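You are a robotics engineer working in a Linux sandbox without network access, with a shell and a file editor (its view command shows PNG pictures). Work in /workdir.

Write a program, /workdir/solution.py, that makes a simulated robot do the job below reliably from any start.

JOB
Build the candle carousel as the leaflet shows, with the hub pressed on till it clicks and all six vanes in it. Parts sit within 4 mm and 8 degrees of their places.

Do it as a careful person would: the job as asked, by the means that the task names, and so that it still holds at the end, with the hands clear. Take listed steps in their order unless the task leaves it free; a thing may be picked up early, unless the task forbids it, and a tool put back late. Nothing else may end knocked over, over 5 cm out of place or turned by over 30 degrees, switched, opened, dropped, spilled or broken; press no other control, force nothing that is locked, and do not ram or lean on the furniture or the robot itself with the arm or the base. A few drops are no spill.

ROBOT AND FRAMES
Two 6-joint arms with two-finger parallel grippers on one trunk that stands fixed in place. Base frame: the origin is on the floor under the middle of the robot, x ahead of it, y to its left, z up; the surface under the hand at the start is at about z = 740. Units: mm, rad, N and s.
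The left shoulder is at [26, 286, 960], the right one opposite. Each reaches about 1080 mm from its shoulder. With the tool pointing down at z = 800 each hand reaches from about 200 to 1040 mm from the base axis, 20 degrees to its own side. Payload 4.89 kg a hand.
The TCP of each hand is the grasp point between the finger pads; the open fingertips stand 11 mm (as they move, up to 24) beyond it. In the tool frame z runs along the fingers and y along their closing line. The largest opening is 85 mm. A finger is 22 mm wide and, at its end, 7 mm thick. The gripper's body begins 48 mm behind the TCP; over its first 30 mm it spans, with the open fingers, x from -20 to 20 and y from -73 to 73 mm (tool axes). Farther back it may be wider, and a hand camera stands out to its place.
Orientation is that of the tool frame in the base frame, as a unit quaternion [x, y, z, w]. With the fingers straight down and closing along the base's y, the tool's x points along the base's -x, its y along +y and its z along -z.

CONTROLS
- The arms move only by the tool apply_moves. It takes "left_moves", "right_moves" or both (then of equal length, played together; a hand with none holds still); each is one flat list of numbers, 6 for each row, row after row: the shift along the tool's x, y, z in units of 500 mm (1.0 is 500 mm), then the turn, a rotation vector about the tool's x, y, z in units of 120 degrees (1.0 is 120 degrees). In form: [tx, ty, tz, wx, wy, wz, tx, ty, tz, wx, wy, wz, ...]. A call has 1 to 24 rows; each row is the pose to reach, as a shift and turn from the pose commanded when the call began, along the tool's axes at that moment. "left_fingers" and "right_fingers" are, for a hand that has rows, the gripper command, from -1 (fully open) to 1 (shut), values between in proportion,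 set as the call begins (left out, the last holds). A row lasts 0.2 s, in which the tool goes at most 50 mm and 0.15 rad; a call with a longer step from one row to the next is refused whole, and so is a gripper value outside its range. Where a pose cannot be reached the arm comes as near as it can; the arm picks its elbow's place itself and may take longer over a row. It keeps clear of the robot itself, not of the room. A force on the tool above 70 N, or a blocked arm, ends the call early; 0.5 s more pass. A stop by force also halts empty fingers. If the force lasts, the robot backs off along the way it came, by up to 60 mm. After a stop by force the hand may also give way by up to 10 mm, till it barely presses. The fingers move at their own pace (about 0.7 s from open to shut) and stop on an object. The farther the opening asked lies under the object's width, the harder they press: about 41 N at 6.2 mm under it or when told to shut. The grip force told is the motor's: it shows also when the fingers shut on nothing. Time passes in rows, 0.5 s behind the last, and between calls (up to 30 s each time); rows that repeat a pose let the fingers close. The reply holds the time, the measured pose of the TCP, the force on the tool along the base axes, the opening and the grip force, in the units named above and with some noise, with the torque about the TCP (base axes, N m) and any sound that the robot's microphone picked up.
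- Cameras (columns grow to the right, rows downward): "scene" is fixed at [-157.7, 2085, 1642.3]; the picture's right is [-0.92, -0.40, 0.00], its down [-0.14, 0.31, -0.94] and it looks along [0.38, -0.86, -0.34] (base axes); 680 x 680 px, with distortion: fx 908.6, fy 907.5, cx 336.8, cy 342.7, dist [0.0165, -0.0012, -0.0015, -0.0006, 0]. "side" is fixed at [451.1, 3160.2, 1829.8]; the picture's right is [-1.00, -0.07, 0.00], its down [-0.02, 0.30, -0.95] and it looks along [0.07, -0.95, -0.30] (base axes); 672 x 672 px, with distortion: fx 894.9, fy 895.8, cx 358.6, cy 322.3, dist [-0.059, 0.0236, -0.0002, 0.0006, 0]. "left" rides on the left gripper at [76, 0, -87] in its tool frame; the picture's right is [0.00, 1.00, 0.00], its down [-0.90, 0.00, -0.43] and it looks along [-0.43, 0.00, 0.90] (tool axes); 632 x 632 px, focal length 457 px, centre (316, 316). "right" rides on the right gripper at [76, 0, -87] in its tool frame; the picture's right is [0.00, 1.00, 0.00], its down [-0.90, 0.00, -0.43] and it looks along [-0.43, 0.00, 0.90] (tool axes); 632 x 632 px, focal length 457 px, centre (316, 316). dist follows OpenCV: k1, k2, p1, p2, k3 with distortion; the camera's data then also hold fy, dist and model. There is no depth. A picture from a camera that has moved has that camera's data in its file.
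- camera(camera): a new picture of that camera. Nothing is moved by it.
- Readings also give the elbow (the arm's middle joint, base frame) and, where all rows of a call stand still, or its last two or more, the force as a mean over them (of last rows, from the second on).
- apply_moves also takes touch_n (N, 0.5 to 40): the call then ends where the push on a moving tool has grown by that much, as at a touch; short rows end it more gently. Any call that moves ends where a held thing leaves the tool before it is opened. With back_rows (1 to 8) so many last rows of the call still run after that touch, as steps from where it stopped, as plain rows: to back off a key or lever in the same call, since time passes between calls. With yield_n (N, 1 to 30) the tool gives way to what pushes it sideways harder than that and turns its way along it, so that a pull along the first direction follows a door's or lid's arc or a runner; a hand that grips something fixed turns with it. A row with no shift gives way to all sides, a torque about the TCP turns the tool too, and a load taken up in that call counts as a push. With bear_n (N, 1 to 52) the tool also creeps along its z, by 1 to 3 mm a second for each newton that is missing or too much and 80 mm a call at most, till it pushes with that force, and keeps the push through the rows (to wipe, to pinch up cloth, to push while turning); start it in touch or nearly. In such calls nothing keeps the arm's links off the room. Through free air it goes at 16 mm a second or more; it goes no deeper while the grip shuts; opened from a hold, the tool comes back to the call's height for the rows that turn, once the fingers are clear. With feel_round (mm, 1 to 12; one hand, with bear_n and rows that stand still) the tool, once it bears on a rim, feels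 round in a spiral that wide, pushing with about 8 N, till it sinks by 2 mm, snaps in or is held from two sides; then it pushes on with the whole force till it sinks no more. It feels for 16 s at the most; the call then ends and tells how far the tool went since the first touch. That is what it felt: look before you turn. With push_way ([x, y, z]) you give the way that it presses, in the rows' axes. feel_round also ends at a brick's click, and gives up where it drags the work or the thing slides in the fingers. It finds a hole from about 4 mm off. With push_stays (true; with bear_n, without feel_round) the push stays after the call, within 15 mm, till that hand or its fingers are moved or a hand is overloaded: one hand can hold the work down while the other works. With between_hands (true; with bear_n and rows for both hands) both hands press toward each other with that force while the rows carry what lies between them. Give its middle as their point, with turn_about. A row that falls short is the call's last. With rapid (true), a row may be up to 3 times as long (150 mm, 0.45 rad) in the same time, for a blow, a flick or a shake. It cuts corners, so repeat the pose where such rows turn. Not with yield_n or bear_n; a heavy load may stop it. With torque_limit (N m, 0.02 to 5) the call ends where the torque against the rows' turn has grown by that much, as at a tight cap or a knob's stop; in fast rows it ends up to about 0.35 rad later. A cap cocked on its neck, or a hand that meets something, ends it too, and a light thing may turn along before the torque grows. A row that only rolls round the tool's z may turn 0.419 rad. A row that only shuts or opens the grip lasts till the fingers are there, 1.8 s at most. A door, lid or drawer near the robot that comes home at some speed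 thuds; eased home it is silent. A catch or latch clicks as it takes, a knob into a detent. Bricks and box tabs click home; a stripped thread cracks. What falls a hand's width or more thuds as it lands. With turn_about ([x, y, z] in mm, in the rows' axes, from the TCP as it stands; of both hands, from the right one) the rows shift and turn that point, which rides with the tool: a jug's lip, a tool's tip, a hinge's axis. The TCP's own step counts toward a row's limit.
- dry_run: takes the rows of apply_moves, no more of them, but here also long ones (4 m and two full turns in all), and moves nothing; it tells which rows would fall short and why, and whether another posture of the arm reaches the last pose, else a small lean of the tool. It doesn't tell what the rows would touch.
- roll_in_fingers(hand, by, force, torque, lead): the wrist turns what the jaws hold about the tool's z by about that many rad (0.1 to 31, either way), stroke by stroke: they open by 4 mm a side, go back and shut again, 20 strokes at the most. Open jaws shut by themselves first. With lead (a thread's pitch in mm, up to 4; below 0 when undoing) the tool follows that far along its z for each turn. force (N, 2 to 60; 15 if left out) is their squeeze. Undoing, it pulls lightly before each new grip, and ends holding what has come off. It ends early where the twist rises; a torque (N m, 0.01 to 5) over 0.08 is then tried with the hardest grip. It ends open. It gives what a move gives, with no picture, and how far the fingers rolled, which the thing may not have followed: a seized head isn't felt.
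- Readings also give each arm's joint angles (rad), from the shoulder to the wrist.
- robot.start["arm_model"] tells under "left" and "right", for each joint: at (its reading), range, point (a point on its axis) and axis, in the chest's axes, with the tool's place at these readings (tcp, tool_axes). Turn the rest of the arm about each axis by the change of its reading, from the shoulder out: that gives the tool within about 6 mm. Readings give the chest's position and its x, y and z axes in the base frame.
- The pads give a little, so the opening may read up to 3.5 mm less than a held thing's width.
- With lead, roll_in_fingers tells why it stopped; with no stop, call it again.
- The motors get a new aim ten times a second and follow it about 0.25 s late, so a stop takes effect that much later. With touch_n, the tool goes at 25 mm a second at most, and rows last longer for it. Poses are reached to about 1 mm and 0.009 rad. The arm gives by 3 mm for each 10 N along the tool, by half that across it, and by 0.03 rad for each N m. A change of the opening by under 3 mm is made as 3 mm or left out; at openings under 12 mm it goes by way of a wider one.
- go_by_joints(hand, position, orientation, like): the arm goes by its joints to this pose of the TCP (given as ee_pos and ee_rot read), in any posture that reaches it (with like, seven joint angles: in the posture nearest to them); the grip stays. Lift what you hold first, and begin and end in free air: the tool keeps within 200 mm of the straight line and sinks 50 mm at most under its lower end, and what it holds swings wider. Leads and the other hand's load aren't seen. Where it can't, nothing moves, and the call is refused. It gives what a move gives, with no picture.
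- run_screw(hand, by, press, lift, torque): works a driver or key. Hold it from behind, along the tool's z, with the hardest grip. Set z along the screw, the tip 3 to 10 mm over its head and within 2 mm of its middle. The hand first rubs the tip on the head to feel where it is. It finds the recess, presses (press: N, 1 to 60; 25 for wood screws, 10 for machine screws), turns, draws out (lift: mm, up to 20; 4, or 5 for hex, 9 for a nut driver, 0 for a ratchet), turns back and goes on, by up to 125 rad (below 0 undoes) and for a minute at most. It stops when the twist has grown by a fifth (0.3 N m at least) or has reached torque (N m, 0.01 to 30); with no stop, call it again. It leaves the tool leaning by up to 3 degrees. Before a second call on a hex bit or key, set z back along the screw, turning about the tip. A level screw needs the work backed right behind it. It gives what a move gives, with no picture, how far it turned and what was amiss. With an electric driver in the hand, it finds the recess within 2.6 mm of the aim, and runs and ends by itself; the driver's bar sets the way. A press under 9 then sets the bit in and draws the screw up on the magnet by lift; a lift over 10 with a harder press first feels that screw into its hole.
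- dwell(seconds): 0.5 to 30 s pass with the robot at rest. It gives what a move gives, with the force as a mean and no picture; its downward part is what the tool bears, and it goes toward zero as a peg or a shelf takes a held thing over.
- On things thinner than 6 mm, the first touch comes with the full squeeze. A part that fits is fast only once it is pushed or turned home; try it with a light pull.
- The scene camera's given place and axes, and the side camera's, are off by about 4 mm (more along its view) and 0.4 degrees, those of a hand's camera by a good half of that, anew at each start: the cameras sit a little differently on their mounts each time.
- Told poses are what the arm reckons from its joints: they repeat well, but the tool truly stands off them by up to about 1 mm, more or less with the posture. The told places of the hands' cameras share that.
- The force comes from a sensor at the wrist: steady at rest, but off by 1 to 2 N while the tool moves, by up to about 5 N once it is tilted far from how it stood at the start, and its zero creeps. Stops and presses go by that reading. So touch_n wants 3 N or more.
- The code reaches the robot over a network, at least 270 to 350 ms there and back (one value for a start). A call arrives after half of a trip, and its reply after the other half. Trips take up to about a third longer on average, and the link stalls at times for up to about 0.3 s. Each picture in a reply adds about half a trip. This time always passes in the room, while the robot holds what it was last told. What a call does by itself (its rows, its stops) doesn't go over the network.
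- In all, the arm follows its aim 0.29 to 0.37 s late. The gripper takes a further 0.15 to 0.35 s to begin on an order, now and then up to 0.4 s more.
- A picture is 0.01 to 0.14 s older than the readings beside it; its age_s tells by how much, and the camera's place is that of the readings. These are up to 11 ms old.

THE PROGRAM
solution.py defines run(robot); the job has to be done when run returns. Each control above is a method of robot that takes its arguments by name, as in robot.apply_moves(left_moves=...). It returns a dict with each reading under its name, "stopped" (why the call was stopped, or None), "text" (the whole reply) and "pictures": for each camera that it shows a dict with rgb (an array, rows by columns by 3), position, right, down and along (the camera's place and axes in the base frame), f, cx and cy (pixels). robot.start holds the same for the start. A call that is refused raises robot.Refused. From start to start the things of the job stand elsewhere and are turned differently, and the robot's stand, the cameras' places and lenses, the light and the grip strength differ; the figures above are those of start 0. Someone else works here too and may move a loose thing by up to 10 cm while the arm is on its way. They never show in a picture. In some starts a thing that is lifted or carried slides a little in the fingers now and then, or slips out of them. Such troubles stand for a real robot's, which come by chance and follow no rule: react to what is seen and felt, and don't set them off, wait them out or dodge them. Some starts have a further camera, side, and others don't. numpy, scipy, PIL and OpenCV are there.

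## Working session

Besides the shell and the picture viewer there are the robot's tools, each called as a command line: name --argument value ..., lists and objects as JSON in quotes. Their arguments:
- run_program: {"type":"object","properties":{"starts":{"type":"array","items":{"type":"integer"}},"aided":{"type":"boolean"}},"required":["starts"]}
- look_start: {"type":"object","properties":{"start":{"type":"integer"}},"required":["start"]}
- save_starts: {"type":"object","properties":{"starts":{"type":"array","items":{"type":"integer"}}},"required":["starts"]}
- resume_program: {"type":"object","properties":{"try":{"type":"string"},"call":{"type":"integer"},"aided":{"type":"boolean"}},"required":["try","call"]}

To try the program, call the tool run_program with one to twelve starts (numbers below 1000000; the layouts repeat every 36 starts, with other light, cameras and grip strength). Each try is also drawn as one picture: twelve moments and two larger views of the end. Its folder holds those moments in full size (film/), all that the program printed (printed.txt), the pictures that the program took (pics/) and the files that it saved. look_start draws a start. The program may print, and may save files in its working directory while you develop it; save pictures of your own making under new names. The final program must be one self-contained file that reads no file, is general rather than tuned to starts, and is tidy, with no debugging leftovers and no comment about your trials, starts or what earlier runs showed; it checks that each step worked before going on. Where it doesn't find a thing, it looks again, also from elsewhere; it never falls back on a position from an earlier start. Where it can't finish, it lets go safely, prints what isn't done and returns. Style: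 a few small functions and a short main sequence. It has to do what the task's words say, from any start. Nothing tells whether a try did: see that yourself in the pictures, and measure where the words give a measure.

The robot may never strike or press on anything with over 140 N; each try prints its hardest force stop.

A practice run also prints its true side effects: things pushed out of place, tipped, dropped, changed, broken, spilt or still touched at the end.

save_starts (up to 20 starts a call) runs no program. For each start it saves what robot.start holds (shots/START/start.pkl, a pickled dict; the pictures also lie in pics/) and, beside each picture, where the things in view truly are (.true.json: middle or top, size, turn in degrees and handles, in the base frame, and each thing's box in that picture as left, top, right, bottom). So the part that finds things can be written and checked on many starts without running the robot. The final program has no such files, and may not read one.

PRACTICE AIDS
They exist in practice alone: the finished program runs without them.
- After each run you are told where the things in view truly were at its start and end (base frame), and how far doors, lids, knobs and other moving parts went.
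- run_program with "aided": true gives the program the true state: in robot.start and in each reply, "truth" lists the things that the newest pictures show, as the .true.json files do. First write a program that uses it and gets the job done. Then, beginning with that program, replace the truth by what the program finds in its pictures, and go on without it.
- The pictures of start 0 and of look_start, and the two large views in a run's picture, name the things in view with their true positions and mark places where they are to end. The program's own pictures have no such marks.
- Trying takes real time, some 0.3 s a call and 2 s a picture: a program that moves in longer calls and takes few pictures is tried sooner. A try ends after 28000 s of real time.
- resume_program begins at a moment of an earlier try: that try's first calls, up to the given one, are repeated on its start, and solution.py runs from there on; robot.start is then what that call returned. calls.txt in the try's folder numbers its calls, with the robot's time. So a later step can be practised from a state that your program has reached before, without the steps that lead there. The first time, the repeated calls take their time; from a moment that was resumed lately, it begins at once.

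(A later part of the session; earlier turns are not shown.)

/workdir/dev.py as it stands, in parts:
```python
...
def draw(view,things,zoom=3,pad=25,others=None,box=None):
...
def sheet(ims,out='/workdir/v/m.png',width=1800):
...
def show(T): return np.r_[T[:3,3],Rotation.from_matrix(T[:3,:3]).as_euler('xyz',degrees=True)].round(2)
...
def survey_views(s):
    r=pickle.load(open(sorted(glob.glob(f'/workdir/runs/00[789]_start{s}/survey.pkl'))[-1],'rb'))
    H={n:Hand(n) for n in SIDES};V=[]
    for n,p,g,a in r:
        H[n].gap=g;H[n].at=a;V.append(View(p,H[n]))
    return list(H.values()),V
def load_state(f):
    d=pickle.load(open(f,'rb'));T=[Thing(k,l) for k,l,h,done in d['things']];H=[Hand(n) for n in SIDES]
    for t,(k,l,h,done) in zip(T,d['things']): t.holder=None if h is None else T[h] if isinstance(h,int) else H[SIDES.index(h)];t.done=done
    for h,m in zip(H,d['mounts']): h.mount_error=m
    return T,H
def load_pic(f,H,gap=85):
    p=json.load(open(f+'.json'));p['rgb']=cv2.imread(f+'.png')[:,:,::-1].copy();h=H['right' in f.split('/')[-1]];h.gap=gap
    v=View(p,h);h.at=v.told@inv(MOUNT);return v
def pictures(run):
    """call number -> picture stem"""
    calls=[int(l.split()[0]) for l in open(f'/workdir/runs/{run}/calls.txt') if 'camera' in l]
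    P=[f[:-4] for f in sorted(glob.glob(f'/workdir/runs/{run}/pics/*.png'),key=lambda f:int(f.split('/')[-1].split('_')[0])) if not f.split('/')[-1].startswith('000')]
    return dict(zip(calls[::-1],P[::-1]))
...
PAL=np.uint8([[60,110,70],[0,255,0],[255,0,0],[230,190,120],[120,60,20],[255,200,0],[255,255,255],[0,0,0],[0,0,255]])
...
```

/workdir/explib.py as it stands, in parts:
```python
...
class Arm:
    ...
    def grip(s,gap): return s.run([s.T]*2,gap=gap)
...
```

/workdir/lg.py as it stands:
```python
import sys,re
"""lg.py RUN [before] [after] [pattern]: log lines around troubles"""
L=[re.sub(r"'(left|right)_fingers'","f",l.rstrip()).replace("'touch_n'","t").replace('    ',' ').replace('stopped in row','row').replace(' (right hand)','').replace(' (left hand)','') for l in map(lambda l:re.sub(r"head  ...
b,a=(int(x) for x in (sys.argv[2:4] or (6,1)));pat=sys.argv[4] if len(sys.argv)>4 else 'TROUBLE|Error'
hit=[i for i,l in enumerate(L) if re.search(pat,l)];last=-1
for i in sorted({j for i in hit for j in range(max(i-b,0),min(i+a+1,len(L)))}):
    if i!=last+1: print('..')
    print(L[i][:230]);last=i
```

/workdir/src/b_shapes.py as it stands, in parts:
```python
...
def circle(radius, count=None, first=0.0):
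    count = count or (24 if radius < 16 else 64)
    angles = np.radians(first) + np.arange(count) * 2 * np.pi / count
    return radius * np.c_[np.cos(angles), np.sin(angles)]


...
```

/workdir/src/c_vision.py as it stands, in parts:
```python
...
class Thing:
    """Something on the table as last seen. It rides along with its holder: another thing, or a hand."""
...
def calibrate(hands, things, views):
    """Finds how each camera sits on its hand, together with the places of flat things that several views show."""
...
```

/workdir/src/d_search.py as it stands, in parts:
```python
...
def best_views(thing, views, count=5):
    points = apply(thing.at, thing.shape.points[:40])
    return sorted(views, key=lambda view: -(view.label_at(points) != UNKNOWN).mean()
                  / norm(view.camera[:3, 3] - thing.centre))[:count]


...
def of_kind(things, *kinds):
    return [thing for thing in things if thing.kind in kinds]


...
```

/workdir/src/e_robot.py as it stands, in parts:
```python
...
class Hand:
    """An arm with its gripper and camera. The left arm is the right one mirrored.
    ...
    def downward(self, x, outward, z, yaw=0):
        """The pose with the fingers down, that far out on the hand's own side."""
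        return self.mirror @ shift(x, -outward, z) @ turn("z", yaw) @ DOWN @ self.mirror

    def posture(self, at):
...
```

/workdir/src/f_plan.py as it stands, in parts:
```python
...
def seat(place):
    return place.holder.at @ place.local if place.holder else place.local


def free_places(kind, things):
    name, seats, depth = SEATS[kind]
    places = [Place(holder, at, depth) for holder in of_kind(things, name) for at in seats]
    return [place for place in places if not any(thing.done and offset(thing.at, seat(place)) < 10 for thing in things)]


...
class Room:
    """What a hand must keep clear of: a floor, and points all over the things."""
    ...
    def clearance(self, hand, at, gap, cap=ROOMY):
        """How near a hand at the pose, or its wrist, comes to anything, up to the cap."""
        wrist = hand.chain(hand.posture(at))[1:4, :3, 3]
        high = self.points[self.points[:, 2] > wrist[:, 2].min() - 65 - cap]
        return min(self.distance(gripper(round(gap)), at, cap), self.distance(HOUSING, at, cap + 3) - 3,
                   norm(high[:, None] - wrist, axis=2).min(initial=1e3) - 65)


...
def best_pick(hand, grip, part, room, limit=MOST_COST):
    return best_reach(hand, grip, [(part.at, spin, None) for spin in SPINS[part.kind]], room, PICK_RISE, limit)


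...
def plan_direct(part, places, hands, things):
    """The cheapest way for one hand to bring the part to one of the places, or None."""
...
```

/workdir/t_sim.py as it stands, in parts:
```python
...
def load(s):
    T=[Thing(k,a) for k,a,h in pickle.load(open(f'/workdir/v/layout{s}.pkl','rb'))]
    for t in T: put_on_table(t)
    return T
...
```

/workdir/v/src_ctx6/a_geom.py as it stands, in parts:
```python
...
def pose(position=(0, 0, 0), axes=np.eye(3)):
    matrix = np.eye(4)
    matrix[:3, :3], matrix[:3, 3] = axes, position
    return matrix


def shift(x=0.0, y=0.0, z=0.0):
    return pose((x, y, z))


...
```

```bash
cd /workdir && cat src/c_vision.py src/d_search.py
```

```text
# ---------------------------------------------------------------- seeing

class Thing:
    """Something on the table as last seen. It rides along with its holder: another thing, or a hand."""

    def __init__(self, kind, at, shape=None):
        self.kind, self.shape, self.holder, self.local, self.done = kind, shape or SHAPES[kind], None, at, False

    @property
    def at(self):
        return self.holder.at @ self.local if self.holder else self.local

    @at.setter
    def at(self, at):
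        self.local = inv(self.holder.at) @ at if self.holder else at

    @property
    def centre(self):
        return apply(self.at, self.shape.centre)

    @property
    def points(self):
        return apply(self.at, self.shape.points)

    def distance(self, points):
        return self.shape.distance(apply(inv(self.at), points))

    def pass_to(self, holder):
        at, self.holder = self.at, holder
        self.at = at


class View:
    """A picture of a hand's camera."""

    def __init__(self, picture, hand):
        self.hand, self.rgb, self.gap = hand, picture["rgb"], round(hand.gap)
        self.told = pose(picture["position"], np.c_[picture["right"], picture["down"], picture["along"]])
        self.focal, self.middle = picture["f"], np.array([picture["cx"], picture["cy"]]) - 0.5
        mix = np.float32([[0.33, 0.33, 0.33], [0.9, -0.9, 0], [0.3, 0.3, -0.6]])
        self.channels = cv2.GaussianBlur(cv2.transform(self.rgb.astype(np.float32), mix), (0, 0), 0.7)
        self.labels = label_colours(self.rgb)
        self.labels[self.silhouette(Thing("fingers", self.told @ inv(MOUNT), gripper(self.gap)))] = UNKNOWN

    @property
    def camera(self):
        return self.told @ self.hand.mount_error

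    @property
    def matrix(self):
        lens = np.array([[self.focal, 0, self.middle[0]], [0, self.focal, self.middle[1]], [0, 0, 1]])
        return lens @ inv(self.camera)[:3]

    def project(self, points):
        matrix = self.matrix
        scaled = points @ matrix[:, :3].T + matrix[:, 3]
        return scaled[..., :2] / np.maximum(scaled[..., 2:], 1)

    def silhouette(self, thing):
        mask = np.zeros(self.rgb.shape[:2], np.uint8)
        for solid in thing.shape.solids:
            corners = apply(thing.at, solid.corners)
            if apply(inv(self.camera), corners)[:, 2].min() > 1:
                cv2.fillConvexPoly(mask, cv2.convexHull(self.project(corners).round().astype(np.int32)), 1)
        return cv2.dilate(mask, np.ones((5, 5))) > 0

    def label_at(self, points):
        pixels = self.project(points).round().astype(int)
        inside = ((pixels > 3) & (pixels < np.array(self.labels.shape[::-1]) - 4)).all(1)
        return np.where(inside, self.labels[pixels[:, 1] * inside, pixels[:, 0] * inside], UNKNOWN)

    def sees(self, points, things, itself=None):
        """Which of the points are in the picture and hidden neither by the fingers nor by the things."""
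        seen, eye = self.label_at(points) != UNKNOWN, self.camera[:3, 3]
        for thing in things:
            i, back = np.flatnonzero(seen), inv(thing.at)
            seen[i] = ~hidden(thing.shape, apply(back, eye), apply(back, points[i]), thing is itself)
        return seen


def label_colours(rgb):
    """The number of the nearest colour for each pixel, after balancing the picture on the green of the table."""
    red, green, blue = np.log(cv2.pyrDown(rgb).reshape(-1, 3).T + np.float32(4))
    tones = np.c_[red - green, blue - green, (red + green + blue) / 3]
    table = tones[(abs(red + blue - 2 * green + 0.38) < 0.15) & (abs(red - blue - 0.05) < 0.25) & (green > 4)]
    tones -= np.median(np.vstack([table[::10], np.tile([-0.14, -0.22, 4.75], (50, 1))]), axis=0)
    weights = np.float32([1, 1, 0.13])
    shades = np.vstack(list(SHADES.values()), dtype=np.float32) * weights
    nearest = np.argmax((tones * weights) @ shades.T - (shades ** 2).sum(1) / 2, axis=1)
    labels = np.repeat(np.arange(UNKNOWN, dtype=np.uint8), [len(each) for each in SHADES.values()])[nearest]
    return cv2.resize(labels.reshape((len(rgb) + 1) // 2, -1), rgb.shape[1::-1], interpolation=cv2.INTER_NEAREST)


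def passes(rays, centre, radius):
    """Which rays from the origin come within the radius of the centre."""
    t = np.clip(rays @ centre / (rays * rays).sum(1), 0, 1)
    return norm(rays * t[:, None] - centre, axis=1) < radius


def hidden(shape, eye, points, own):
    """Which points the shape hides from the eye; its own points count as hidden only from well inside it."""
    rays, result = points - eye, np.zeros(len(points), bool)
    if not passes(rays, shape.centre - eye, shape.radius + 1).any():
        return result
    for planes, _, centre, radius in shape.solids:
        i = np.flatnonzero(passes(rays, centre - eye, radius + 1) & ~result)
        height = planes[:, :3] @ eye + planes[:, 3] + (0.2 if own else -0.3)
        rate = rays[i] @ planes[:, :3].T + 1e-9
        t = -height / rate
        result[i] = np.where(rate < 0, t, 0).max(1) < np.minimum(np.where(rate > 0, t, 1).min(1), 0.995)
    return result


def outline(thing, view, others, most=260):
    """Points and directions, in the thing's frame, of its visible creases and silhouette."""
    edges = thing.shape.edges
    toward = unit(apply(inv(thing.at), view.camera[:3, 3]) - edges[:, :3])
    first, second = (edges[:, 6:9] * toward).sum(1), (edges[:, 9:] * toward).sum(1)
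    crease = (edges[:, 6:9] * edges[:, 9:]).sum(1) < 0.5
    edges = edges[(first * second < 0) | (crease & (first > 0))][:3 * most]
    edges = edges[view.sees(apply(thing.at, edges[:, :3]), others + [thing], thing)][:most]
    return edges[:, :3], edges[:, 3:6]


def edge_peaks(view, pixels, normals, reach, count=4):
    """Offsets and strengths of the clearest edges that cross each normal within reach."""
    steps = np.arange(-reach - 1.5, reach + 1.6, 0.5)
    along = normals[:, ::-1] * [1, -1]
    profile = 0
    for side in (-1.5, 0, 1.5):
        grid = ((pixels + side * along)[:, None] + normals[:, None] * steps[:, None]).astype(np.float32)
        profile = profile + cv2.remap(view.channels, grid, None, cv2.INTER_CUBIC, borderMode=cv2.BORDER_REPLICATE) / 3
    slope = norm(profile[:, 4:] - profile[:, :-4], axis=2)
    before, peak, after = slope[:, :-2], slope[:, 1:-1], slope[:, 2:]
    offsets = steps[3:-3] + 0.25 * (before - after) / np.minimum(before - 2 * peak + after, -1e-6)
    contrast = peak / (profile[:, 3:-3, 0] + 30)
    strong = np.clip(3 * peak / (cv2.dilate(peak, np.ones((1, 15))) + 1e-6) - 1, 0, 1)
    strength = np.where((peak > before) & (peak >= after), strong * contrast ** 2 / (contrast ** 2 + 0.07 ** 2), 0)
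    best = np.argsort(-strength, axis=1)[:, :count]
    return np.clip(np.take_along_axis(offsets, best, 1), -reach, reach), np.take_along_axis(strength, best, 1)


def measure(thing, view, edges, frame, reach):
    """Edge peaks beside the outline, and how it moves with a twist of the thing in the frame or of the camera."""
    points = apply(thing.at, edges[0])
    pixels, camera = view.project(points), view.camera
    along = unit(view.project(points + 0.1 * edges[1] @ thing.at[:3, :3].T) - pixels)
    normals = along[:, ::-1] * [1, -1]
    local = apply(inv(camera), points)
    pull = np.c_[normals, -(normals * local[:, :2]).sum(1) / local[:, 2]] * view.focal / local[:, 2:]
    inside = pull @ camera[:3, :3].T @ frame[:3, :3]
    by_thing = np.c_[inside, np.cross(apply(inv(frame), points), inside)]
    return (*edge_peaks(view, pixels, normals, reach), by_thing, -np.c_[pull, np.cross(local, pull)])


def solve(offsets, strengths, jacobian, spread, done, reach, noise=1.5):
    """The step that best lays an outline on the edge peaks; `done` was already stepped away from the prior."""
    def kernel(steps, width):
        return strengths * np.exp(-0.5 * ((offsets - (steps @ jacobian.T)[..., None]) / width) ** 2)

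    information = jacobian.T @ jacobian / len(jacobian) / (reach / 2.5) ** 2 + np.diag(spread ** -2.0)
    steps = random.multivariate_normal(np.zeros(len(spread)), inv(information), 300 if reach > 5 else 1)
    steps[0] = 0
    steps = steps[np.argsort(-kernel(steps, max(reach / 6, 1)).max(2).sum(1))[:5]]
    for width in np.geomspace(max(reach / 4, 1.2), 0.7, 8):
        weights = kernel(steps, width)
        weights /= weights.sum(2, keepdims=True) + 0.15
        scale = (noise * width / 0.7) ** -2
        steps = np.array([np.linalg.solve(scale * (jacobian.T * w.sum(1)) @ jacobian + np.diag(spread ** -2.0),
                                          scale * jacobian.T @ (w * offsets).sum(1) - done / spread ** 2)
                          for w in weights])
    merits = kernel(steps, 0.9).max(2).sum(1) - 2 * (((steps + done) / spread) ** 2).sum(1)
    best = np.argmax(merits)
    return steps[best], kernel(steps[best], 0.9).max(1)


def fit(thing, views, others, spread, frame=None, reach=12):
    """Moves the thing onto its edges, within the spread (mm and degrees, in the frame). Returns the share matched."""
    spread, done, matched = np.r_[spread[:3], np.radians(spread[3:])], np.zeros(6), np.zeros(1)
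    frame = pose(thing.centre) if frame is None else frame
    for reach in (reach, 4, 3):
        outlines = [(view, outline(thing, view, others)) for view in views]
        data = [measure(thing, view, edges, frame, reach) for view, edges in outlines if len(edges[0]) > 8]
        if not data:
            return 0.0
        offsets, strengths, jacobian, _ = map(np.vstack, zip(*data))
        step, matched = solve(offsets, strengths, jacobian, spread, done, reach)
        thing.at, done = frame @ twist(step) @ inv(frame) @ thing.at, done + step
    return matched.mean()


def colour_share(thing, views, others, unseen=np.zeros(2)):
    """The share of the thing's visible skin that has its colours in the pictures; `unseen` counts in with it.

    Wood may be over-exposed, so white partly counts for it.
    """
    skin = thing.shape.skin[:240]
    points, normals, hits = apply(thing.at, skin[:, :3]), skin[:, 3:6] @ thing.at[:3, :3].T, [unseen]
    for view in views:
        i = np.flatnonzero((unit(view.camera[:3, 3] - points) * normals).sum(1) > 0.4)
        i = i[view.sees(points[i], others + [thing], thing)]
        shown, own = view.label_at(points[i]), skin[i, 6]
        hits.append((shown == own) + 0.6 * (shown == WHITE) * (own == WOOD))
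    return np.concatenate(hits).mean()


def calibrate(hands, things, views):
    """Finds how each camera sits on its hand, together with the places of flat things that several views show."""
    spread = np.r_[np.tile([2.5, 2.5, 2.5, 0.005, 0.005, 0.005], len(hands)), np.tile([5, 5, 0.1], len(things))]
    done = np.zeros(len(spread))
    for reach in (14, 10, 6, 4, 3):
        data = []
        for (k, thing), view in itertools.product(enumerate(things), views):
            edges = outline(thing, view, [other for other in things if other is not thing], 120)
            if len(edges[0]) > 8:
                offsets, strengths, by_thing, by_camera = measure(thing, view, edges, pose(thing.centre), reach)
                jacobian = np.zeros((len(offsets), len(spread)))
                jacobian[:, 6 * hands.index(view.hand) + np.arange(6)] = by_camera
                jacobian[:, 6 * len(hands) + 3 * k + np.arange(3)] = by_thing[:, [0, 1, 5]]
                data.append((offsets, strengths, jacobian))
        step, matched = solve(*map(np.vstack, zip(*data)), spread, done, reach)
        for hand, change in zip(hands, step[:6 * len(hands)].reshape(-1, 6)):
            hand.mount_error = hand.mount_error @ twist(change)
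        for thing, (x, y, yaw) in zip(things, step[6 * len(hands):].reshape(-1, 3)):
            thing.at = pose(thing.centre) @ twist([x, y, 0, 0, 0, yaw]) @ pose(-thing.centre) @ thing.at
        done += step
    return matched.mean()


# ---------------------------------------------------------------- searching

CELL, STENCIL_TOP, SURE = 4.0, 100, 0.3
WHOLE_TABLE, FAR_SIDE = ((340, -700), (1130, 720)), ((850, -400), (1150, 400))
# How many there are, the least match that counts as seen, the turn after which one looks the same, the roll and
# pitch in which it can rest if it is not upright, and the heights over the table at which it can rest.
Kind = collections.namedtuple("Kind", "count least period rests floors", defaults=[(), (0,)])
LYING = [(0, 90)]
KINDS = {
    "leaflet": Kind(1, 0.1, 360), "base": Kind(1, 0.18, 90), "rack": Kind(1, 0.18, 180), "tray": Kind(1, 0.18, 180),
    "yoke": Kind(1, 0.22, 90), "turntable": Kind(1, 0.4, 120, [(0, 25), (0, 110)], (0, 8)),
    "block": Kind(1, 0.4, 90), "hub": Kind(1, 0.4, 60), "candle": Kind(4, 0.4, 1, LYING),
    "post": Kind(4, 0.28, 1, LYING), "snowman": Kind(1, 0.28, 1, LYING), "tree": Kind(2, 0.28, 1, LYING),
    "vane": Kind(6, 0.4, 360, [(-81, -5), (92, -6), (-44, 8), (0, 7), (124, 0), (163, 0)], (0, 11)),
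}
LOOK_ALIKES = {"base": around(8, 0)[:2], "turntable": around(18, 0)[:6], "hub": around(18, 0)[:3],
               "vane": [np.eye(4), shift(z=12) @ turn("x", 180)]}
HIGH_FLOORS = (12, 25, 38, 51)
SLOTS = {"candle": ("rack", [shift(z=6) @ at for at in RACK_SLOTS]),
         "post": ("rack", [shift(z=8) @ at for at in RACK_SLOTS]),
         "vane": ("tray", [shift(z=22) @ at @ turn("x", -3) for at in TRAY_SLOTS])}
# What each part goes into, its seats there, and how far it sinks from the first possible touch.
SEATS = {
    "turntable": ("base", [shift(z=16)], 20),
    "snowman": ("turntable", [shift(z=28.5) @ at for at in POCKETS], 6),
    "tree": ("turntable", [shift(z=28.5) @ at for at in POCKETS], 6),
    "candle": ("base", [shift(z=29.7) @ at for at in CUPS], 14.3),
    "post": ("base", [shift(z=14) @ at for at in POST_HOLES], 14),
    "yoke": ("base", [shift(z=143) @ turn("z", 45)], 45),
    "hub": ("turntable", [shift(z=158)], 16),
    "vane": ("hub", [at @ shift(0.5, 0, 18) for at in SOCKETS], 14),
}


def stances(kind):
    """The poses in which a thing of this kind can rest on the floor z = 0, its centre over the origin."""
    shape = SHAPES[kind]
    for roll, pitch in [(0, 0)] * (kind != "vane") + list(KINDS[kind].rests):
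        at = turn("y", pitch) @ turn("x", roll)
        at = shift(*-apply(at, shape.centre)[:2], -apply(at, shape.corners)[:, 2].min()) @ at
        span = 40 if kind == "leaflet" else 360 if roll or pitch else KINDS[kind].period
        yield at, np.arange(-span / 2, span / 2, min(15, 450 / shape.radius))


def stencil(shape, at):
    """Points on a resting shape that vote for their colour, and points around it that vote against it."""
    points = np.c_[apply(at, shape.points), shape.colours][shape.skin[:, 3:6] @ at[2, :3] > -0.3]
    low = points[points[:, 2] < STENCIL_TOP]
    beside = mixed(np.vstack([low[:400] + [x, y, 0, 0] for x, y in circle(9, 12)]))
    on, off = low[:90], beside[cKDTree(points[:, :2]).query(beside[:, :2])[0] > 5][:60]
    votes = np.vstack([on, off])
    return votes[:, :3], votes[:, 3].astype(int), np.repeat([1 / len(on), -1 / len(off)], [len(on), len(off)])


def unexplained(view, things):
    """The view's colours, unknown wherever they belong to one of the things."""
    labels = view.labels.copy()
    for thing in things:
        own = np.isin(np.arange(UNKNOWN + 1), thing.shape.colours) | (thing.kind == "leaflet")
        labels[view.silhouette(thing) & own[labels]] = UNKNOWN
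    return labels


def colour_volume(views, things, corner, size, colours):
    """For each colour and each cell of a box, the share of the views that show this colour there."""
    volume, known = np.zeros((len(colours), *size), np.float32), np.full(size, 0.4, np.float32)
    for view in views:
        labels, matrix = unexplained(view, things), view.matrix @ pose(corner, CELL * np.eye(3))
        layers = np.dstack([cv2.warpPerspective(
            labels, np.c_[matrix[:, 1], matrix[:, 0], matrix[:, 3] + z * matrix[:, 2]], (size[1], size[0]),
            flags=cv2.INTER_NEAREST | cv2.WARP_INVERSE_MAP, borderValue=UNKNOWN) for z in range(size[2])])
        known += layers != UNKNOWN
        volume += layers == colours[:, None, None, None]
    return volume / known


def guesses(kind, views, things, area, floors):
    """Likely poses of a thing of this kind, with its centre in the area (two corners); the likeliest first."""
    shape, found = SHAPES[kind], []
    rests = [(shift(z=floor) @ at, yaws) for at, yaws in stances(kind) for floor in floors]
    border, colours = int(shape.radius / CELL) + 5, np.unique(shape.colours)
    corner = np.r_[np.array(area[0]) - border * CELL, TABLE]
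    height = min(max(apply(at, shape.corners)[:, 2].max() for at, _ in rests), STENCIL_TOP)
    size = np.r_[np.subtract(area[1], area[0]) / CELL + 2 * border, height / CELL + 2].astype(int)
    volume = colour_volume(views, things, corner, size, colours)
    for at, yaws in rests:
        points, own, weights = stencil(shape, at)
        own = np.searchsorted(colours, own)
        main = np.bincount(own).argmax()
        layer = cv2.blur(volume[main, :, :, int(np.median(points[own == main, 2]) / CELL)], (3, 3))
        near = cv2.dilate(layer, np.ones((3, 3)), iterations=1 + int(norm(points[own == main, :2].mean(0)) / CELL))
        cells = np.argwhere(near[border:-border, border:-border] > 0.15) + border
        steps = np.array([apply(turn("z", yaw), points) / CELL for yaw in yaws]).round().astype(int)
        offsets = ((own * size[0] + steps[..., 0]) * size[1] + steps[..., 1]) * size[2] + steps[..., 2]
        starts = cells @ [size[1] * size[2], size[2]]
        scores = np.array([volume.ravel()[starts[:, None] + each] @ weights for each in offsets])
        for _ in range(3 * scores.any()):
            i, j = np.unravel_index(scores.argmax(), scores.shape)
            found.append((scores[i, j], pose(corner + np.r_[cells[j], 0] * CELL) @ turn("z", yaws[i]) @ at))
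            scores[np.ix_(abs((yaws - yaws[i] + 180) % 360 - 180) < 50, norm(cells - cells[j], axis=1) < 8)] = 0
    return [at for score, at in sorted(found, key=lambda each: -each[0]) if score > 0.15]


def best_views(thing, views, count=5):
    points = apply(thing.at, thing.shape.points[:40])
    return sorted(views, key=lambda view: -(view.label_at(points) != UNKNOWN).mean()
                  / norm(view.camera[:3, 3] - thing.centre))[:count]


def put_on_table(thing):
    """Sets a thing that is about on the table exactly on it, and upright if it is nearly so."""
    at = thing.at
    if angle(at[:3, 2], UP) < 3:
        at = pose(thing.centre) @ turn("z", heading(at[:, 0])) @ pose(-thing.shape.centre)
    height = apply(at, thing.shape.corners)[:, 2].min() - TABLE
    if abs(height) < 2.5:
        thing.at = shift(z=-height) @ at


def settle(thing, views, others, spread, frame=None, reach=12):
    """Fits the thing to the views and notes how well edges and colours then agree.

    Colour counts less in a single close view, where the hand casts its shadow.
    """
    views = best_views(thing, views)
    if not thing.holder:
        put_on_table(thing)
    edges = fit(thing, views, others, spread, frame, reach)
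    thing.match = edges * colour_share(thing, views, others) ** (1 if len(views) > 1 else 0.5)
    return thing.match


def refit(thing, poses, views, others, spread, frame=None):
    """Fits the thing from each of the poses and keeps the best fit. Returns its match."""
    fits = []
    for thing.at in poses:
        fits.append((settle(thing, views, others, spread, frame, max(12, 2.4 * spread[0])), thing.at))
    thing.match, thing.at = max(fits, key=lambda each: each[0], default=(0, thing.at))
    return thing.match


def search(kind, views, things, area, floors):
    """The best fitting thing of this kind that isn't among the things yet, or None."""
    thing = Thing(kind, np.eye(4))
    slack, lean = max(5, thing.shape.radius / 14), 6 if KINDS[kind].rests else 0.2
    refit(thing, guesses(kind, views, things, area, floors)[:6], views, things, (slack, slack, lean, lean, lean, 8))
    if thing.match and kind in LOOK_ALIKES:
        twins = [Thing(kind, thing.at @ at) for at in LOOK_ALIKES[kind]]
        sunk = [sum((other.distance(twin.points[:300]) < -2).sum() for other in things) for twin in twins]
        poses = [twin.at for twin, count in zip(twins, sunk) if count < min(sunk) + 4]
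        refit(thing, poses, views, things, (3, 3, lean, lean, lean, 10))
    put_on_table(thing)
    return thing if thing.match >= KINDS[kind].least else None


def of_kind(things, *kinds):
    return [thing for thing in things if thing.kind in kinds]


def lacking(kind, things):
    return KINDS[kind].count - len(of_kind(things, kind))


def riders(holder, things):
    """The things in or on the holder, and those on them."""
    return [rider for thing in things if thing.holder is holder for rider in [thing] + riders(thing, things)]


def fill_slots(kind, name, slots, views, things):
    """Adds the parts of this kind that show in the free slots of the named holder."""
    for holder, slot in itertools.product(of_kind(things, name), slots):
        thing = Thing(kind, holder.at @ slot)
        poses = [thing.at @ at for at in LOOK_ALIKES[kind]] if kind in ("turntable", "hub") else [thing.at]
        free = lacking(kind, things) and all(offset(thing.at, other.at) > 10 for other in things)
        if free and refit(thing, poses, views, things, (1, 1, 0.5, 1.5, 1.5, 2 * len(poses))) >= KINDS[kind].least:
            thing.pass_to(holder)
            things.append(thing)


def take_stock(kinds, views, things, area=WHOLE_TABLE):
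    """Adds to the things what is still missing of these kinds and shows in the views."""
    for kind in kinds:
        for name, slots, *_ in (table[kind] for table in (SLOTS, SEATS) if kind in table):
            fill_slots(kind, name, slots, views, things)
        for floors in [KINDS[kind].floors] + [HIGH_FLOORS] * (kind in SEATS):
            while lacking(kind, things) and (thing := search(kind, views, things, area, floors)):
                things.append(thing)


def follow_spin(turntable, views, things, most=180):
    """Turns the turntable, which spins freely, to where the things on it show in the views."""
    skin = np.vstack([np.c_[apply(inv(turntable.at), thing.points[:100]), thing.shape.colours[:100]]
                      for thing in [turntable] + riders(turntable, things)])
    poses = [turntable.at @ turn("z", yaw) for yaw in np.linspace(-most, most, 181)]
    hits = [sum((view.label_at(apply(at, skin[:, :3])) == skin[:, 3]).sum() for view in views) for at in poses]
    turntable.at = poses[np.argmax(hits)]


def is_there(thing, views, things):
    """Whether a thing still shows where it was. A part that was put in counts as there while it is hidden."""
    others = [other for other in things if other is not thing]
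    if thing.kind == "turntable" and thing.done and riders(thing, things):
        follow_spin(thing, views, things)
    if thing.done:
        return colour_share(thing, best_views(thing, views), others, np.ones(20)) > 0.35
    return thing.kind == "leaflet" or settle(thing, views, others, (3, 3, 0.7, 1, 1, 4)) > SURE
```

```bash
cd /workdir && python3 -c "
import pickle,numpy as np
d=pickle.load(open('shots/0/start.pkl','rb'))
m=d['arm_model']['right']
print(np.degrees(m['range']).round(1)); print(np.degrees(m['at']).round(1))
"
cat > t_tmp.py <<'E'
from dev import *
import re
# smallest elbow angle that was really reached in earlier runs, from the pictures' camera poses
out=[]
for f in glob.glob('runs/01[89]_*/pics/*.json'):
    n=f.split('/')[-1]
    if 'true' in n or not ('left' in n or 'right' in n): continue
    p=json.load(open(f))
    told=pose(p['position'],np.c_[p['right'],p['down'],p['along']])
    h=Hand('left' if 'left' in n else 'right')
    out.append((h.posture(told@inv(MOUNT))[2],f))
out.sort()
for o in out[:400:12]: print(round(o[0],1),o[1])
E
python3 t_tmp.py; grep -h -i -E "joints allow" runs/00*/printed.txt runs/01*/printed.txt 2>/dev/null | head -5
```

```text
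[[-170.  170.]
 [ -95.  112.]
 [   0.    0.]
 [   2.  164.]
 [ -66.  273.]
 [-170.  170.]
 [-175.  175.]]
[  1.6  20.5   0.   88.  108.4  90.    1.5]
3.4 runs/019_start55/pics/502_left.json
21.2 runs/019_start55/pics/146_right.json
27.7 runs/019_start59/pics/379_right.json
29.6 runs/018_start12/pics/545_right.json
30.7 runs/018_start44/pics/421_right.json
31.5 runs/019_start58/pics/188_right.json
32.5 runs/018_start12/pics/464_left.json
33.7 runs/019_start58/pics/190_right.json
34.6 runs/019_start55/pics/094_right.json
35.3 runs/019_start72/pics/477_left.json
35.8 runs/019_start48/pics/453_left.json
36.2 runs/019_start55/pics/063_right.json
37.1 runs/019_start37/pics/135_right.json
37.5 runs/019_start72/pics/347_right.json
38.0 runs/019_start37/pics/038_right.json
38.3 runs/018_start50/pics/396_right.json
38.4 runs/018_start44/pics/309_right.json
38.7 runs/019_start57/pics/275_left.json
38.9 runs/019_start55/pics/088_right.json
39.3 runs/019_start59/pics/263_left.json
39.8 runs/019_start37/pics/224_right.json
40.2 runs/018_start12/pics/425_left.json
40.6 runs/019_start48/pics/337_right.json
40.9 runs/018_start51/pics/172_left.json
41.2 runs/019_start72/pics/481_left.json
41.6 runs/019_start48/pics/376_right.json
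41.8 runs/018_start44/pics/081_right.json
42.0 runs/018_start41/pics/199_right.json
42.1 runs/019_start48/pics/388_right.json
42.3 runs/018_start41/pics/156_right.json
42.5 runs/019_start48/pics/560_left.json
42.6 runs/019_start38/pics/215_right.json
42.8 runs/019_start58/pics/508_left.json
43.0 runs/019_start39/pics/193_left.json
right joints allow a turn about the tool's z of: [2.793, -3.142]
dict_keys(['stopped', 'text', 'clock', 'left_ee_pos', 'left_ee_rot', 'left_force', 'left_wrist_torque', 'left_finger_gap', 'left_gripper_force', 'left_joint angles', 'left_elbow', 'right_ee_pos', 'right_ee_rot', 'right_force', 'right_wrist_torque', 'right_finger_gap', 'right_gripper_force', 'right_joint angles', 'right_elbow', "right joints allow a turn about the tool's z of", 'chest position', 'chest axes', 'truth', 'pictures']) dict_keys([])
right joints allow a turn about the tool's z of: [2.793, -3.316]
right joints allow a turn about the tool's z of: [2.793, -3.142]
right joints allow a turn about the tool's z of: [2.793, -3.142]
```

```bash
cd /workdir && python3 lg.py 019_start55 14 8 'did not go into' | cut -c1-200; cat > t_tmp.py <<'E'
from dev import *
def P(v): return pose(v[:3],Rotation.from_euler('xyz',v[3:],degrees=True).as_matrix())
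for run,st,call,at in (('019_start59',353,360,(621.7,207.7,818.4,-1.1,-2.1,0)),('019_start57',None,393,(566.9,194.1,821.0,2.2,-1.7,-0.1))):
    if st is None: st=max(int(f.split('state')[1][:-4]) for f in glob.glob(f'runs/{run}/state*.pkl') if int(f.split('state')[1][:-4])<call)
    T,H=load_state(f'runs/{run}/state{st}.pkl')
    for h in H: h.at=h.downward(420,560,1100);h.gap=85
    pics=pictures(run);k=min(pics,key=lambda c:abs(c-call));v=load_pic(pics[k],H,12);h=v.hand
    part=min(of_kind(T,'vane'),key=lambda t:norm(t.at[:2,3]-at[:2]))
    places=free_places('vane',T);plan=plan_direct(part,places,H,T)
    O=[t for t in T if t is not part];room=Room(O)
    print(run,k,h.side,show(h.at),len(places))
    for name,tool in (('planned',plan.put.grip.tool),('real',inv(P(np.array(at)))@h.at)):
        for pl in places:
            t=seat(pl)@tool
            print(name,show(seat(pl)),h.posture(t).round(),h.posture(shift(z=39)@t).round(),[round(room.clearance(h,shift(z=z)@t,26),1) for z in (0,10,20,39,69,99,129,159,189)])
E
python3 t_tmp.py
```

```text
..
[441 859s]   fit#210 hub 0.70  d (0.0 -0.2 0.0 0.0 0.2 0.0) at (799.2 39.6 914.0 -0.3 0.3 -3.0)
[441 859s]   fit#211 vane 0.59  d (0.3 0.0 -1.5 -0.3 1.6 0.1) at (789.8 58.2 930.5 0.1 1.7 117.1)
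[441 859s] == install ('vane',)
[441 859s] plan vane (643.3 366.9 762.0 -5.8 -1.0 -4.0) 0.3s left w12 (18 0 31 180 0 180) cost 3.1; left w12 (18 0 31 180 0 180) cost 7.0;
[442 865s] mv l 21 {f: 0.39} (661.4 369.0 853.4) F(0.5 0.9 0.9) gap 25.9
[442 865s]   err (1.02 0.17 -0.10) (0.17 -0.11 0.14)
[443 865s]   fit#212 vane 0.64  d (0.2 0.1 -0.1 -0.4 0.3 0.3) at (643.5 366.7 762.1 -6.2 -0.7 -3.7)
[444 869s] mv l 3 {t: 5} (662.3 364.7 793.6) F(0.3 1.0 1.0) gap 25.9
[444 869s]   err (1.33 -0.10 0.05) (0.12 0.11 -0.17)
[445 871s] mv l 1 {f: 1.0} (662.3 364.7 793.6) F(0.4 0.7 1.2) gap 12.0
[445 871s]   err (0.00 0.00 0.00) (0.00 0.00 0.00)
[446 873s] mv l 4  (662.0 364.5 853.5) F(0.5 0.6 -0.2) gap 12.0
[446 873s]   err (-0.30 -0.20 -0.10) (-0.00 -0.11 -0.00)
[447 873s]   fit#213 vane 0.54  d (0.6 -0.3 0.6 -1.5 -1.9 0.0) at (643.6 366.0 821.0 1.6 -1.8 -4.0)
[447 873s] TROUBLE the vane did not go into its place
[448 873s]   fit#214 vane 0.57  d (0.0 0.0 0.0 -0.4 -0.1 -0.4) at (643.6 366.0 820.9 1.9 -1.8 -3.7)
[449 880s] mv l 24  (582.9 -289.2 991.2) F(0.5 0.7 0.5) gap 12.0
[450 880s]   fit#215 vane 0.62  d (0.0 -0.1 0.0 -0.1 0.2 0.4) at (564.7 -287.5 958.7 2.0 -1.9 -4.1)
[451 880s]   fit#216 vane 0.63  d (0.0 0.1 0.0 0.0 0.0 -0.1) at (564.7 -287.5 958.8 2.0 -1.9 -3.9)
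[452 880s]   fit#217 vane 0.63  d (0.0 0.0 0.0 0.0 0.1 -0.2) at (564.6 -287.5 958.8 1.9 -1.8 -3.8)
[453 880s]   fit#218 vane 0.62  d (-0.0 -0.1 -0.0 -0.1 -0.2 0.3) at (564.7 -287.5 958.8 2.0 -2.0 -4.1)
[454 880s]   fit#219 vane 0.63  d (0.0 0.1 0.0 0.1 0.1 -0.2) at (564.7 -287.5 958.7 1.9 -1.9 -3.9)
[455 880s]   fit#220 vane 0.63  d (0.0 0.0 0.0 -0.0 0.2 -0.1) at (564.6 -287.5 958.8 1.9 -1.8 -3.8)
019_start59 360 right [ 638.21  207.95  852.4  -179.88    0.07  179.88] 2
planned [818.74 -49.66 930.56  -0.32   0.81  28.92] [ 17.  59.  27.   1.  -0. -12.] [ 17.  61.  18.   1.  -0. -12.] [np.float64(5.8), np.float64(6.9), np.float64(10.0), np.float64(10.0), np.float64(10.0), np.float64(10.0), np.float64(10.0), np.float64(10.0), np.float64(10.0)]
planned [ 782.86  -69.48  931.14    0.32   -0.81 -151.08] [ 16.  43.  56.   1.  -0. 167.] [ 16.  43.  52.   1.  -0. 167.] [np.float64(5.5), np.float64(7.1), np.float64(10.0), np.float64(10.0), np.float64(10.0), np.float64(10.0), np.float64(10.0), np.float64(10.0), np.float64(10.0)]
real [818.74 -49.66 930.56  -0.32   0.81  28.92] [ 17.  62.  20.   3.   0. -12.] [ 17.  69.   0.   3.   0. -12.] [np.float64(5.3), np.float64(8.9), np.float64(10.0), np.float64(10.0), np.float64(10.0), np.float64(10.0), np.float64(10.0), np.float64(10.0), np.float64(10.0)]
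real [ 782.86  -69.48  931.14    0.32   -0.81 -151.08] [ 16.  42.  59.  -1.  -1. 167.] [ 16.  41.  54.  -1.  -1. 167.] [np.float64(4.8), np.float64(9.8), np.float64(10.0), np.float64(10.0), np.float64(10.0), np.float64(10.0), np.float64(10.0), np.float64(10.0), np.float64(10.0)]
019_start57 393 left [ 583.48  193.94  852.57 -179.97    0.05  179.99] 1
planned [ 739.5  -130.82  932.21    0.25    0.51 -163.69] [  31.   58.   29.   -1.   -0. -133.] [  31.   59.   21.   -1.   -0. -133.] [np.float64(5.5), np.float64(7.2), np.float64(10.0), np.float64(10.0), np.float64(10.0), np.float64(10.0), np.float64(10.0), np.float64(10.0), np.float64(10.0)]
real [ 739.5  -130.82  932.21    0.25    0.51 -163.69] [  32.   59.   26.    0.   -3. -132.] [  32.   62.   17.    0.   -3. -132.] [np.float64(5.0), np.float64(6.4), np.float64(10.0), np.float64(10.0), np.float64(10.0), np.float64(10.0), np.float64(10.0), np.float64(10.0), np.float64(10.0)]
```

```bash
cd /workdir && cat > t_tmp.py <<'E'
from dev import *
import sys
def topview(T,out,scale=1.6,hl=()):
    im=np.full((int(1000*scale*0.62),int(1000*scale),3),40,np.uint8)
    P=np.vstack([np.c_[t.points,t.shape.colours,np.full(len(t.points),any(t is h for h in hl))] for t in T]);P=P[np.argsort(P[:,2])]
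    for x,y,z,c,h in P: cv2.circle(im,(int((500-y)*scale),int((1000-x)*scale)),2,(0,255,255) if h else tuple(int(k) for k in PAL[int(c)]*(0.5+(z-740)/400)),-1)
    return im
ims=[]
for s in map(int,sys.argv[1:]):
    T=[]
    for k,a,d in pickle.load(open(f'v/end{s}.pkl','rb')): T.append(Thing(k,a));T[-1].done=d
    L=[t for t in of_kind(T,'vane') if not t.done];print(s,[show(t.at) for t in L])
    T0=[Thing(k,a) for k,a,h in pickle.load(open(f'/workdir/v/layout{s}.pkl','rb'))]
    ims+=[topview(T0,None,0.85),topview(T,None,0.85,hl=L)]
sheet(ims)
E
python3 t_tmp.py 11 30 6 12
```

```text
11 [array([558.79, -55.94, 746.63, -80.28,  -5.01, 102.73])]
30 [array([584.01, 110.51, 750.81, -58.99,   2.52, -12.15])]
6 []
12 []
```

View /workdir/v/m.png

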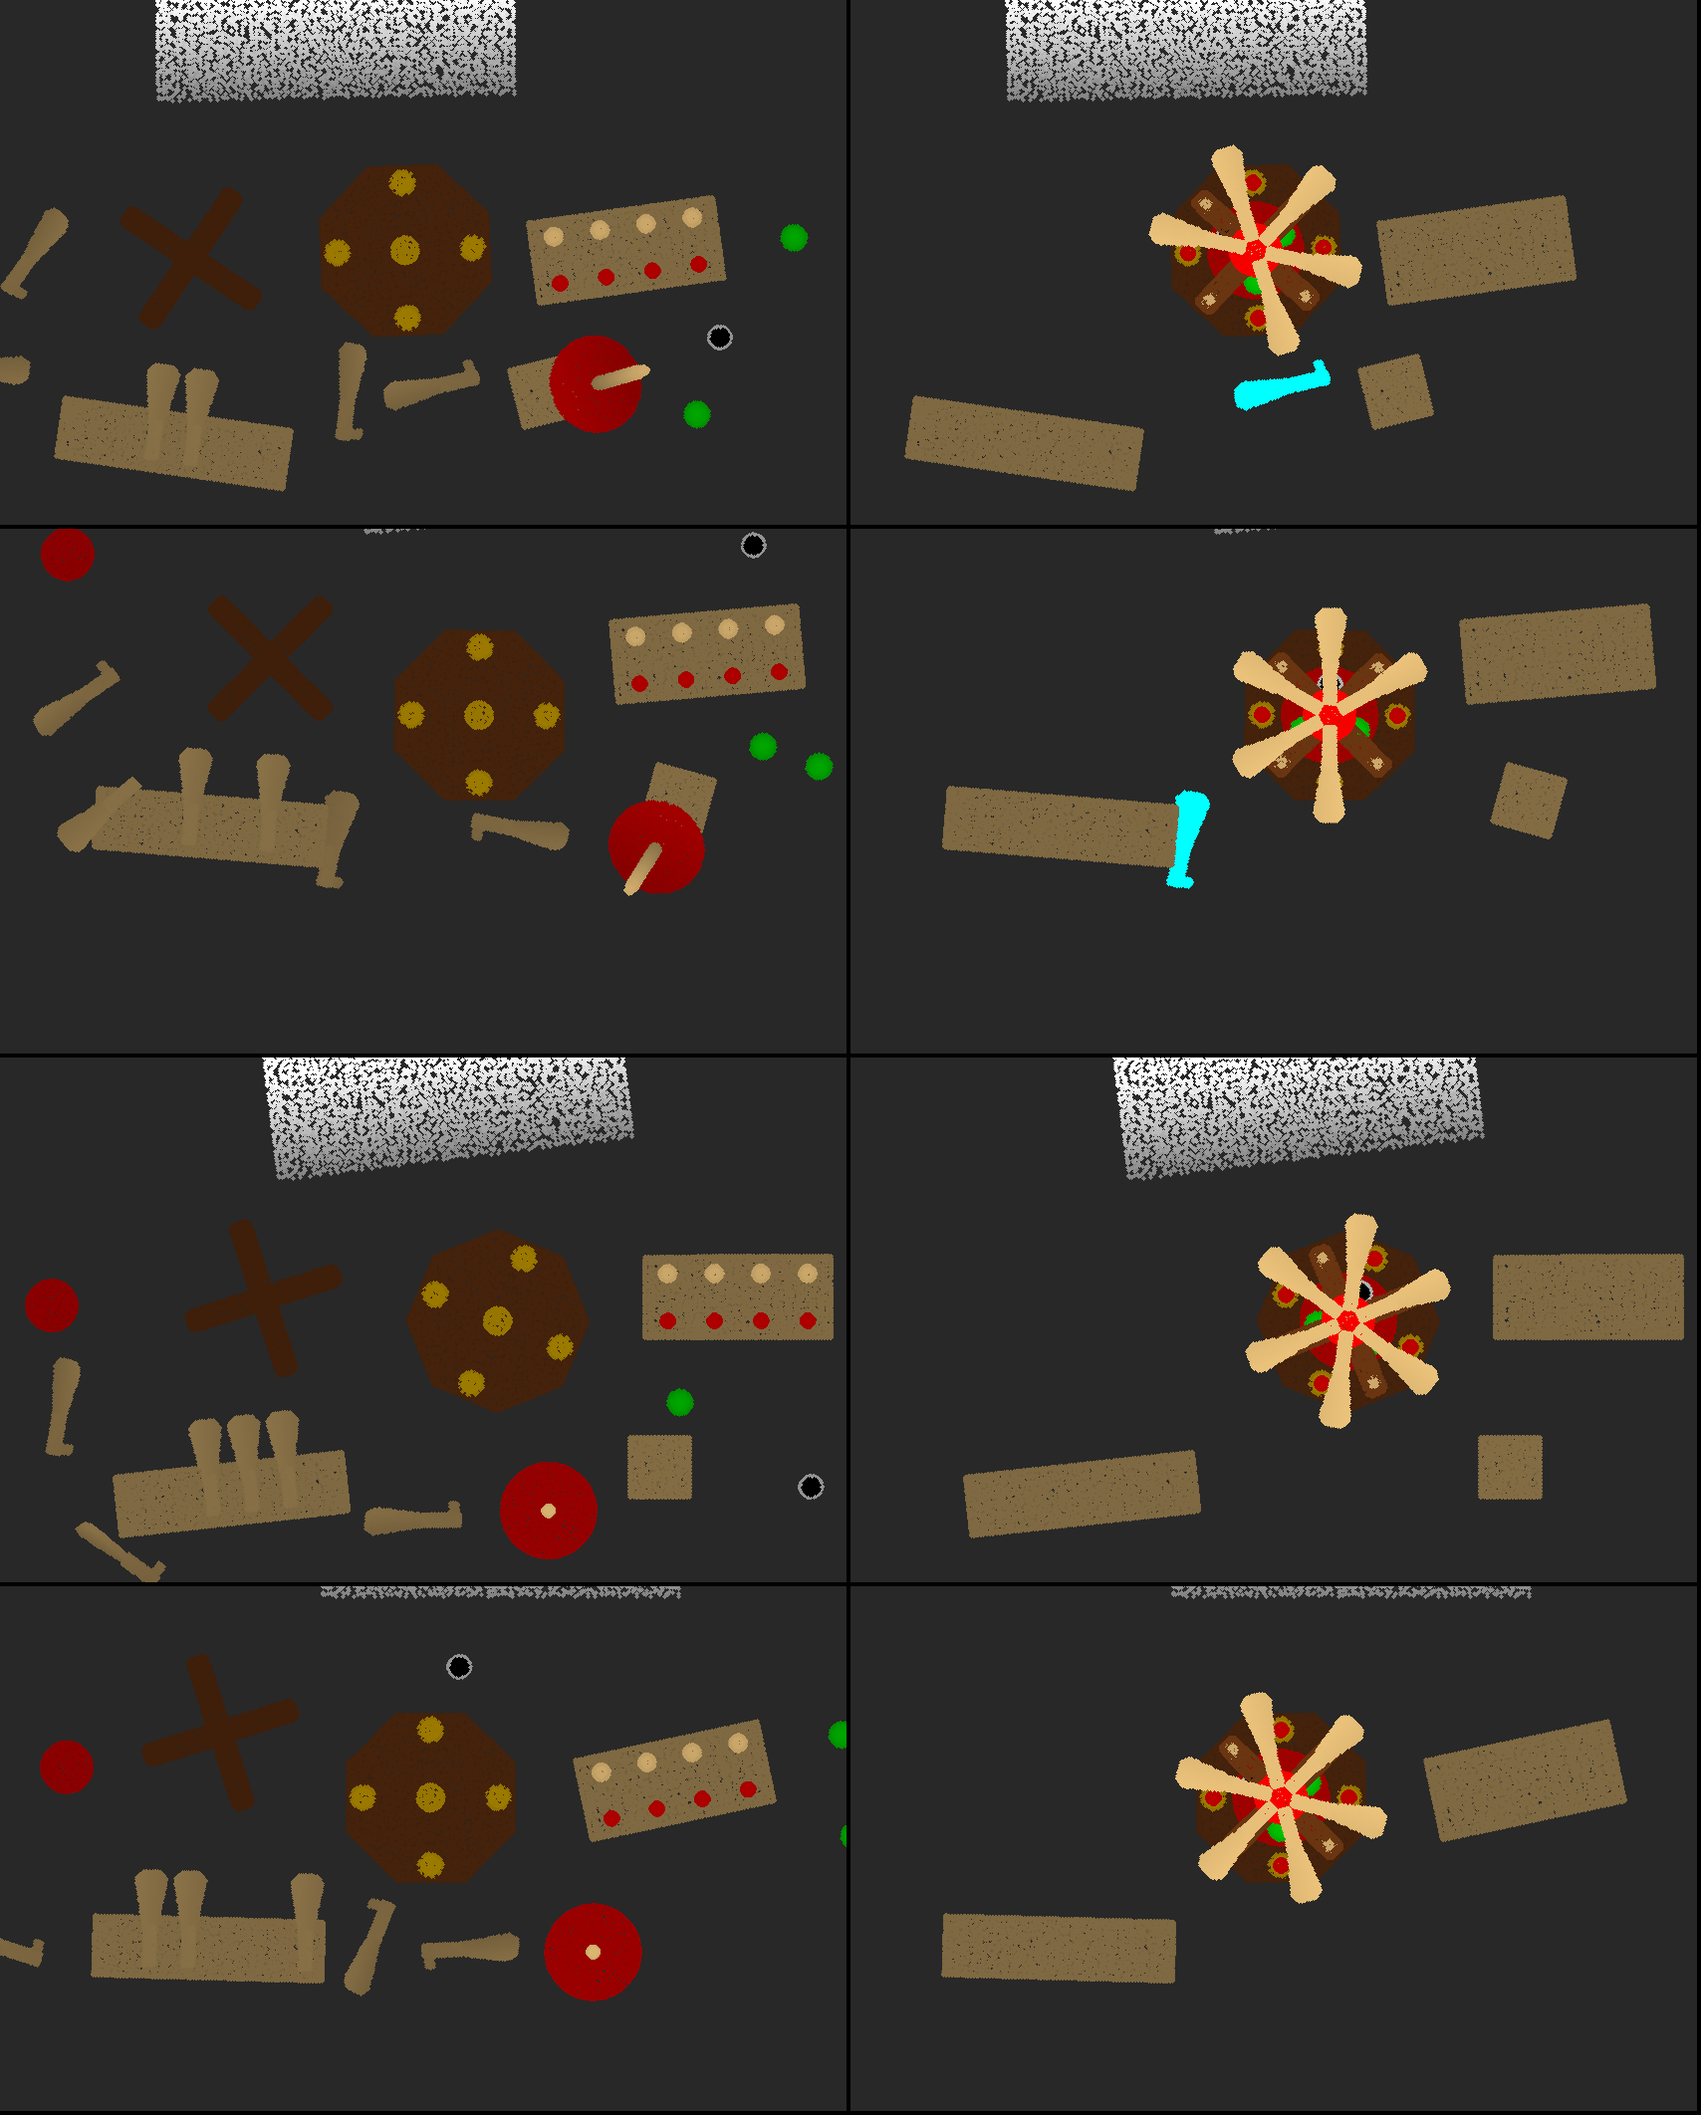

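```bash
cd /workdir && cat > t_tmp2.py <<'E'
from t_sim import *
ims=[]
for s,xy in ((11,(558.8,-56)),(30,(584,110.5))):
    T=[]
    for k,a,d in pickle.load(open(f'v/end{s}.pkl','rb')): T.append(Thing(k,a));T[-1].done=d
    part=min(of_kind(T,'vane'),key=lambda t:norm(t.at[:2,3]-xy))
    H=[Hand(n) for n in SIDES]
    T0=load(s)
    for name,TT in (('end',T),('no mounted',[t for t in T if not(t.kind=='vane' and t.done)])):
        room=Room(TT)
        for gname,GG in (('main',GRIPS['vane']),('pass',PASSING_GRIPS),('lift',LIFTING_GRIPS['vane'])):
            r=[(round(x.cost,1),h.side,g.width,show(g.tool).round()) for h in H for g in GG if (x:=best_pick(h,g,part,room))]
            print(s,name,gname,len(r),sorted(r,key=lambda e:e[0])[:2])
    Hs,V=survey_views(s)
    calibrate(Hs,of_kind(T0,'base','rack','tray','yoke'),V)
    p0=min(of_kind(T0,'vane'),key=lambda t:norm(t.at[:2,3]-xy))
    for v in best_views(p0,V,4): ims.append(draw(v,[p0],420,45,others=T0))
sheet(ims)
E
python3 t_tmp2.py
```

```text
11 end main 0 []
11 end pass 5 [(np.float64(6.0), 'right', 8, array([   0.,  -24.,   -8., -180.,  -66.,   90.])), (np.float64(6.5), 'right', 8, array([   0.,  -24.,   -4., -180.,  -51.,   90.]))]
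11 end lift 0 []
11 no mounted main 0 []
11 no mounted pass 5 [(np.float64(6.0), 'right', 8, array([   0.,  -24.,   -8., -180.,  -66.,   90.])), (np.float64(6.5), 'right', 8, array([   0.,  -24.,   -4., -180.,  -51.,   90.]))]
11 no mounted lift 4 [(np.float64(8.8), 'left', 12, array([ 39., -19.,   6., -90.,   0.,  45.])), (np.float64(9.0), 'right', 12, array([  39.,  -19.,    6.,   90.,    0., -135.]))]
30 end main 0 []
30 end pass 24 [(np.float64(6.3), 'right', 8, array([  -0.,  -24.,   -8., -180.,   66.,  -90.])), (np.float64(6.3), 'right', 8, array([  -0.,  -23.,   -5., -180.,   51.,  -90.]))]
30 end lift 0 []
30 no mounted main 0 []
30 no mounted pass 24 [(np.float64(6.3), 'right', 8, array([  -0.,  -24.,   -8., -180.,   66.,  -90.])), (np.float64(6.3), 'right', 8, array([  -0.,  -23.,   -5., -180.,   51.,  -90.]))]
30 no mounted lift 0 []
```

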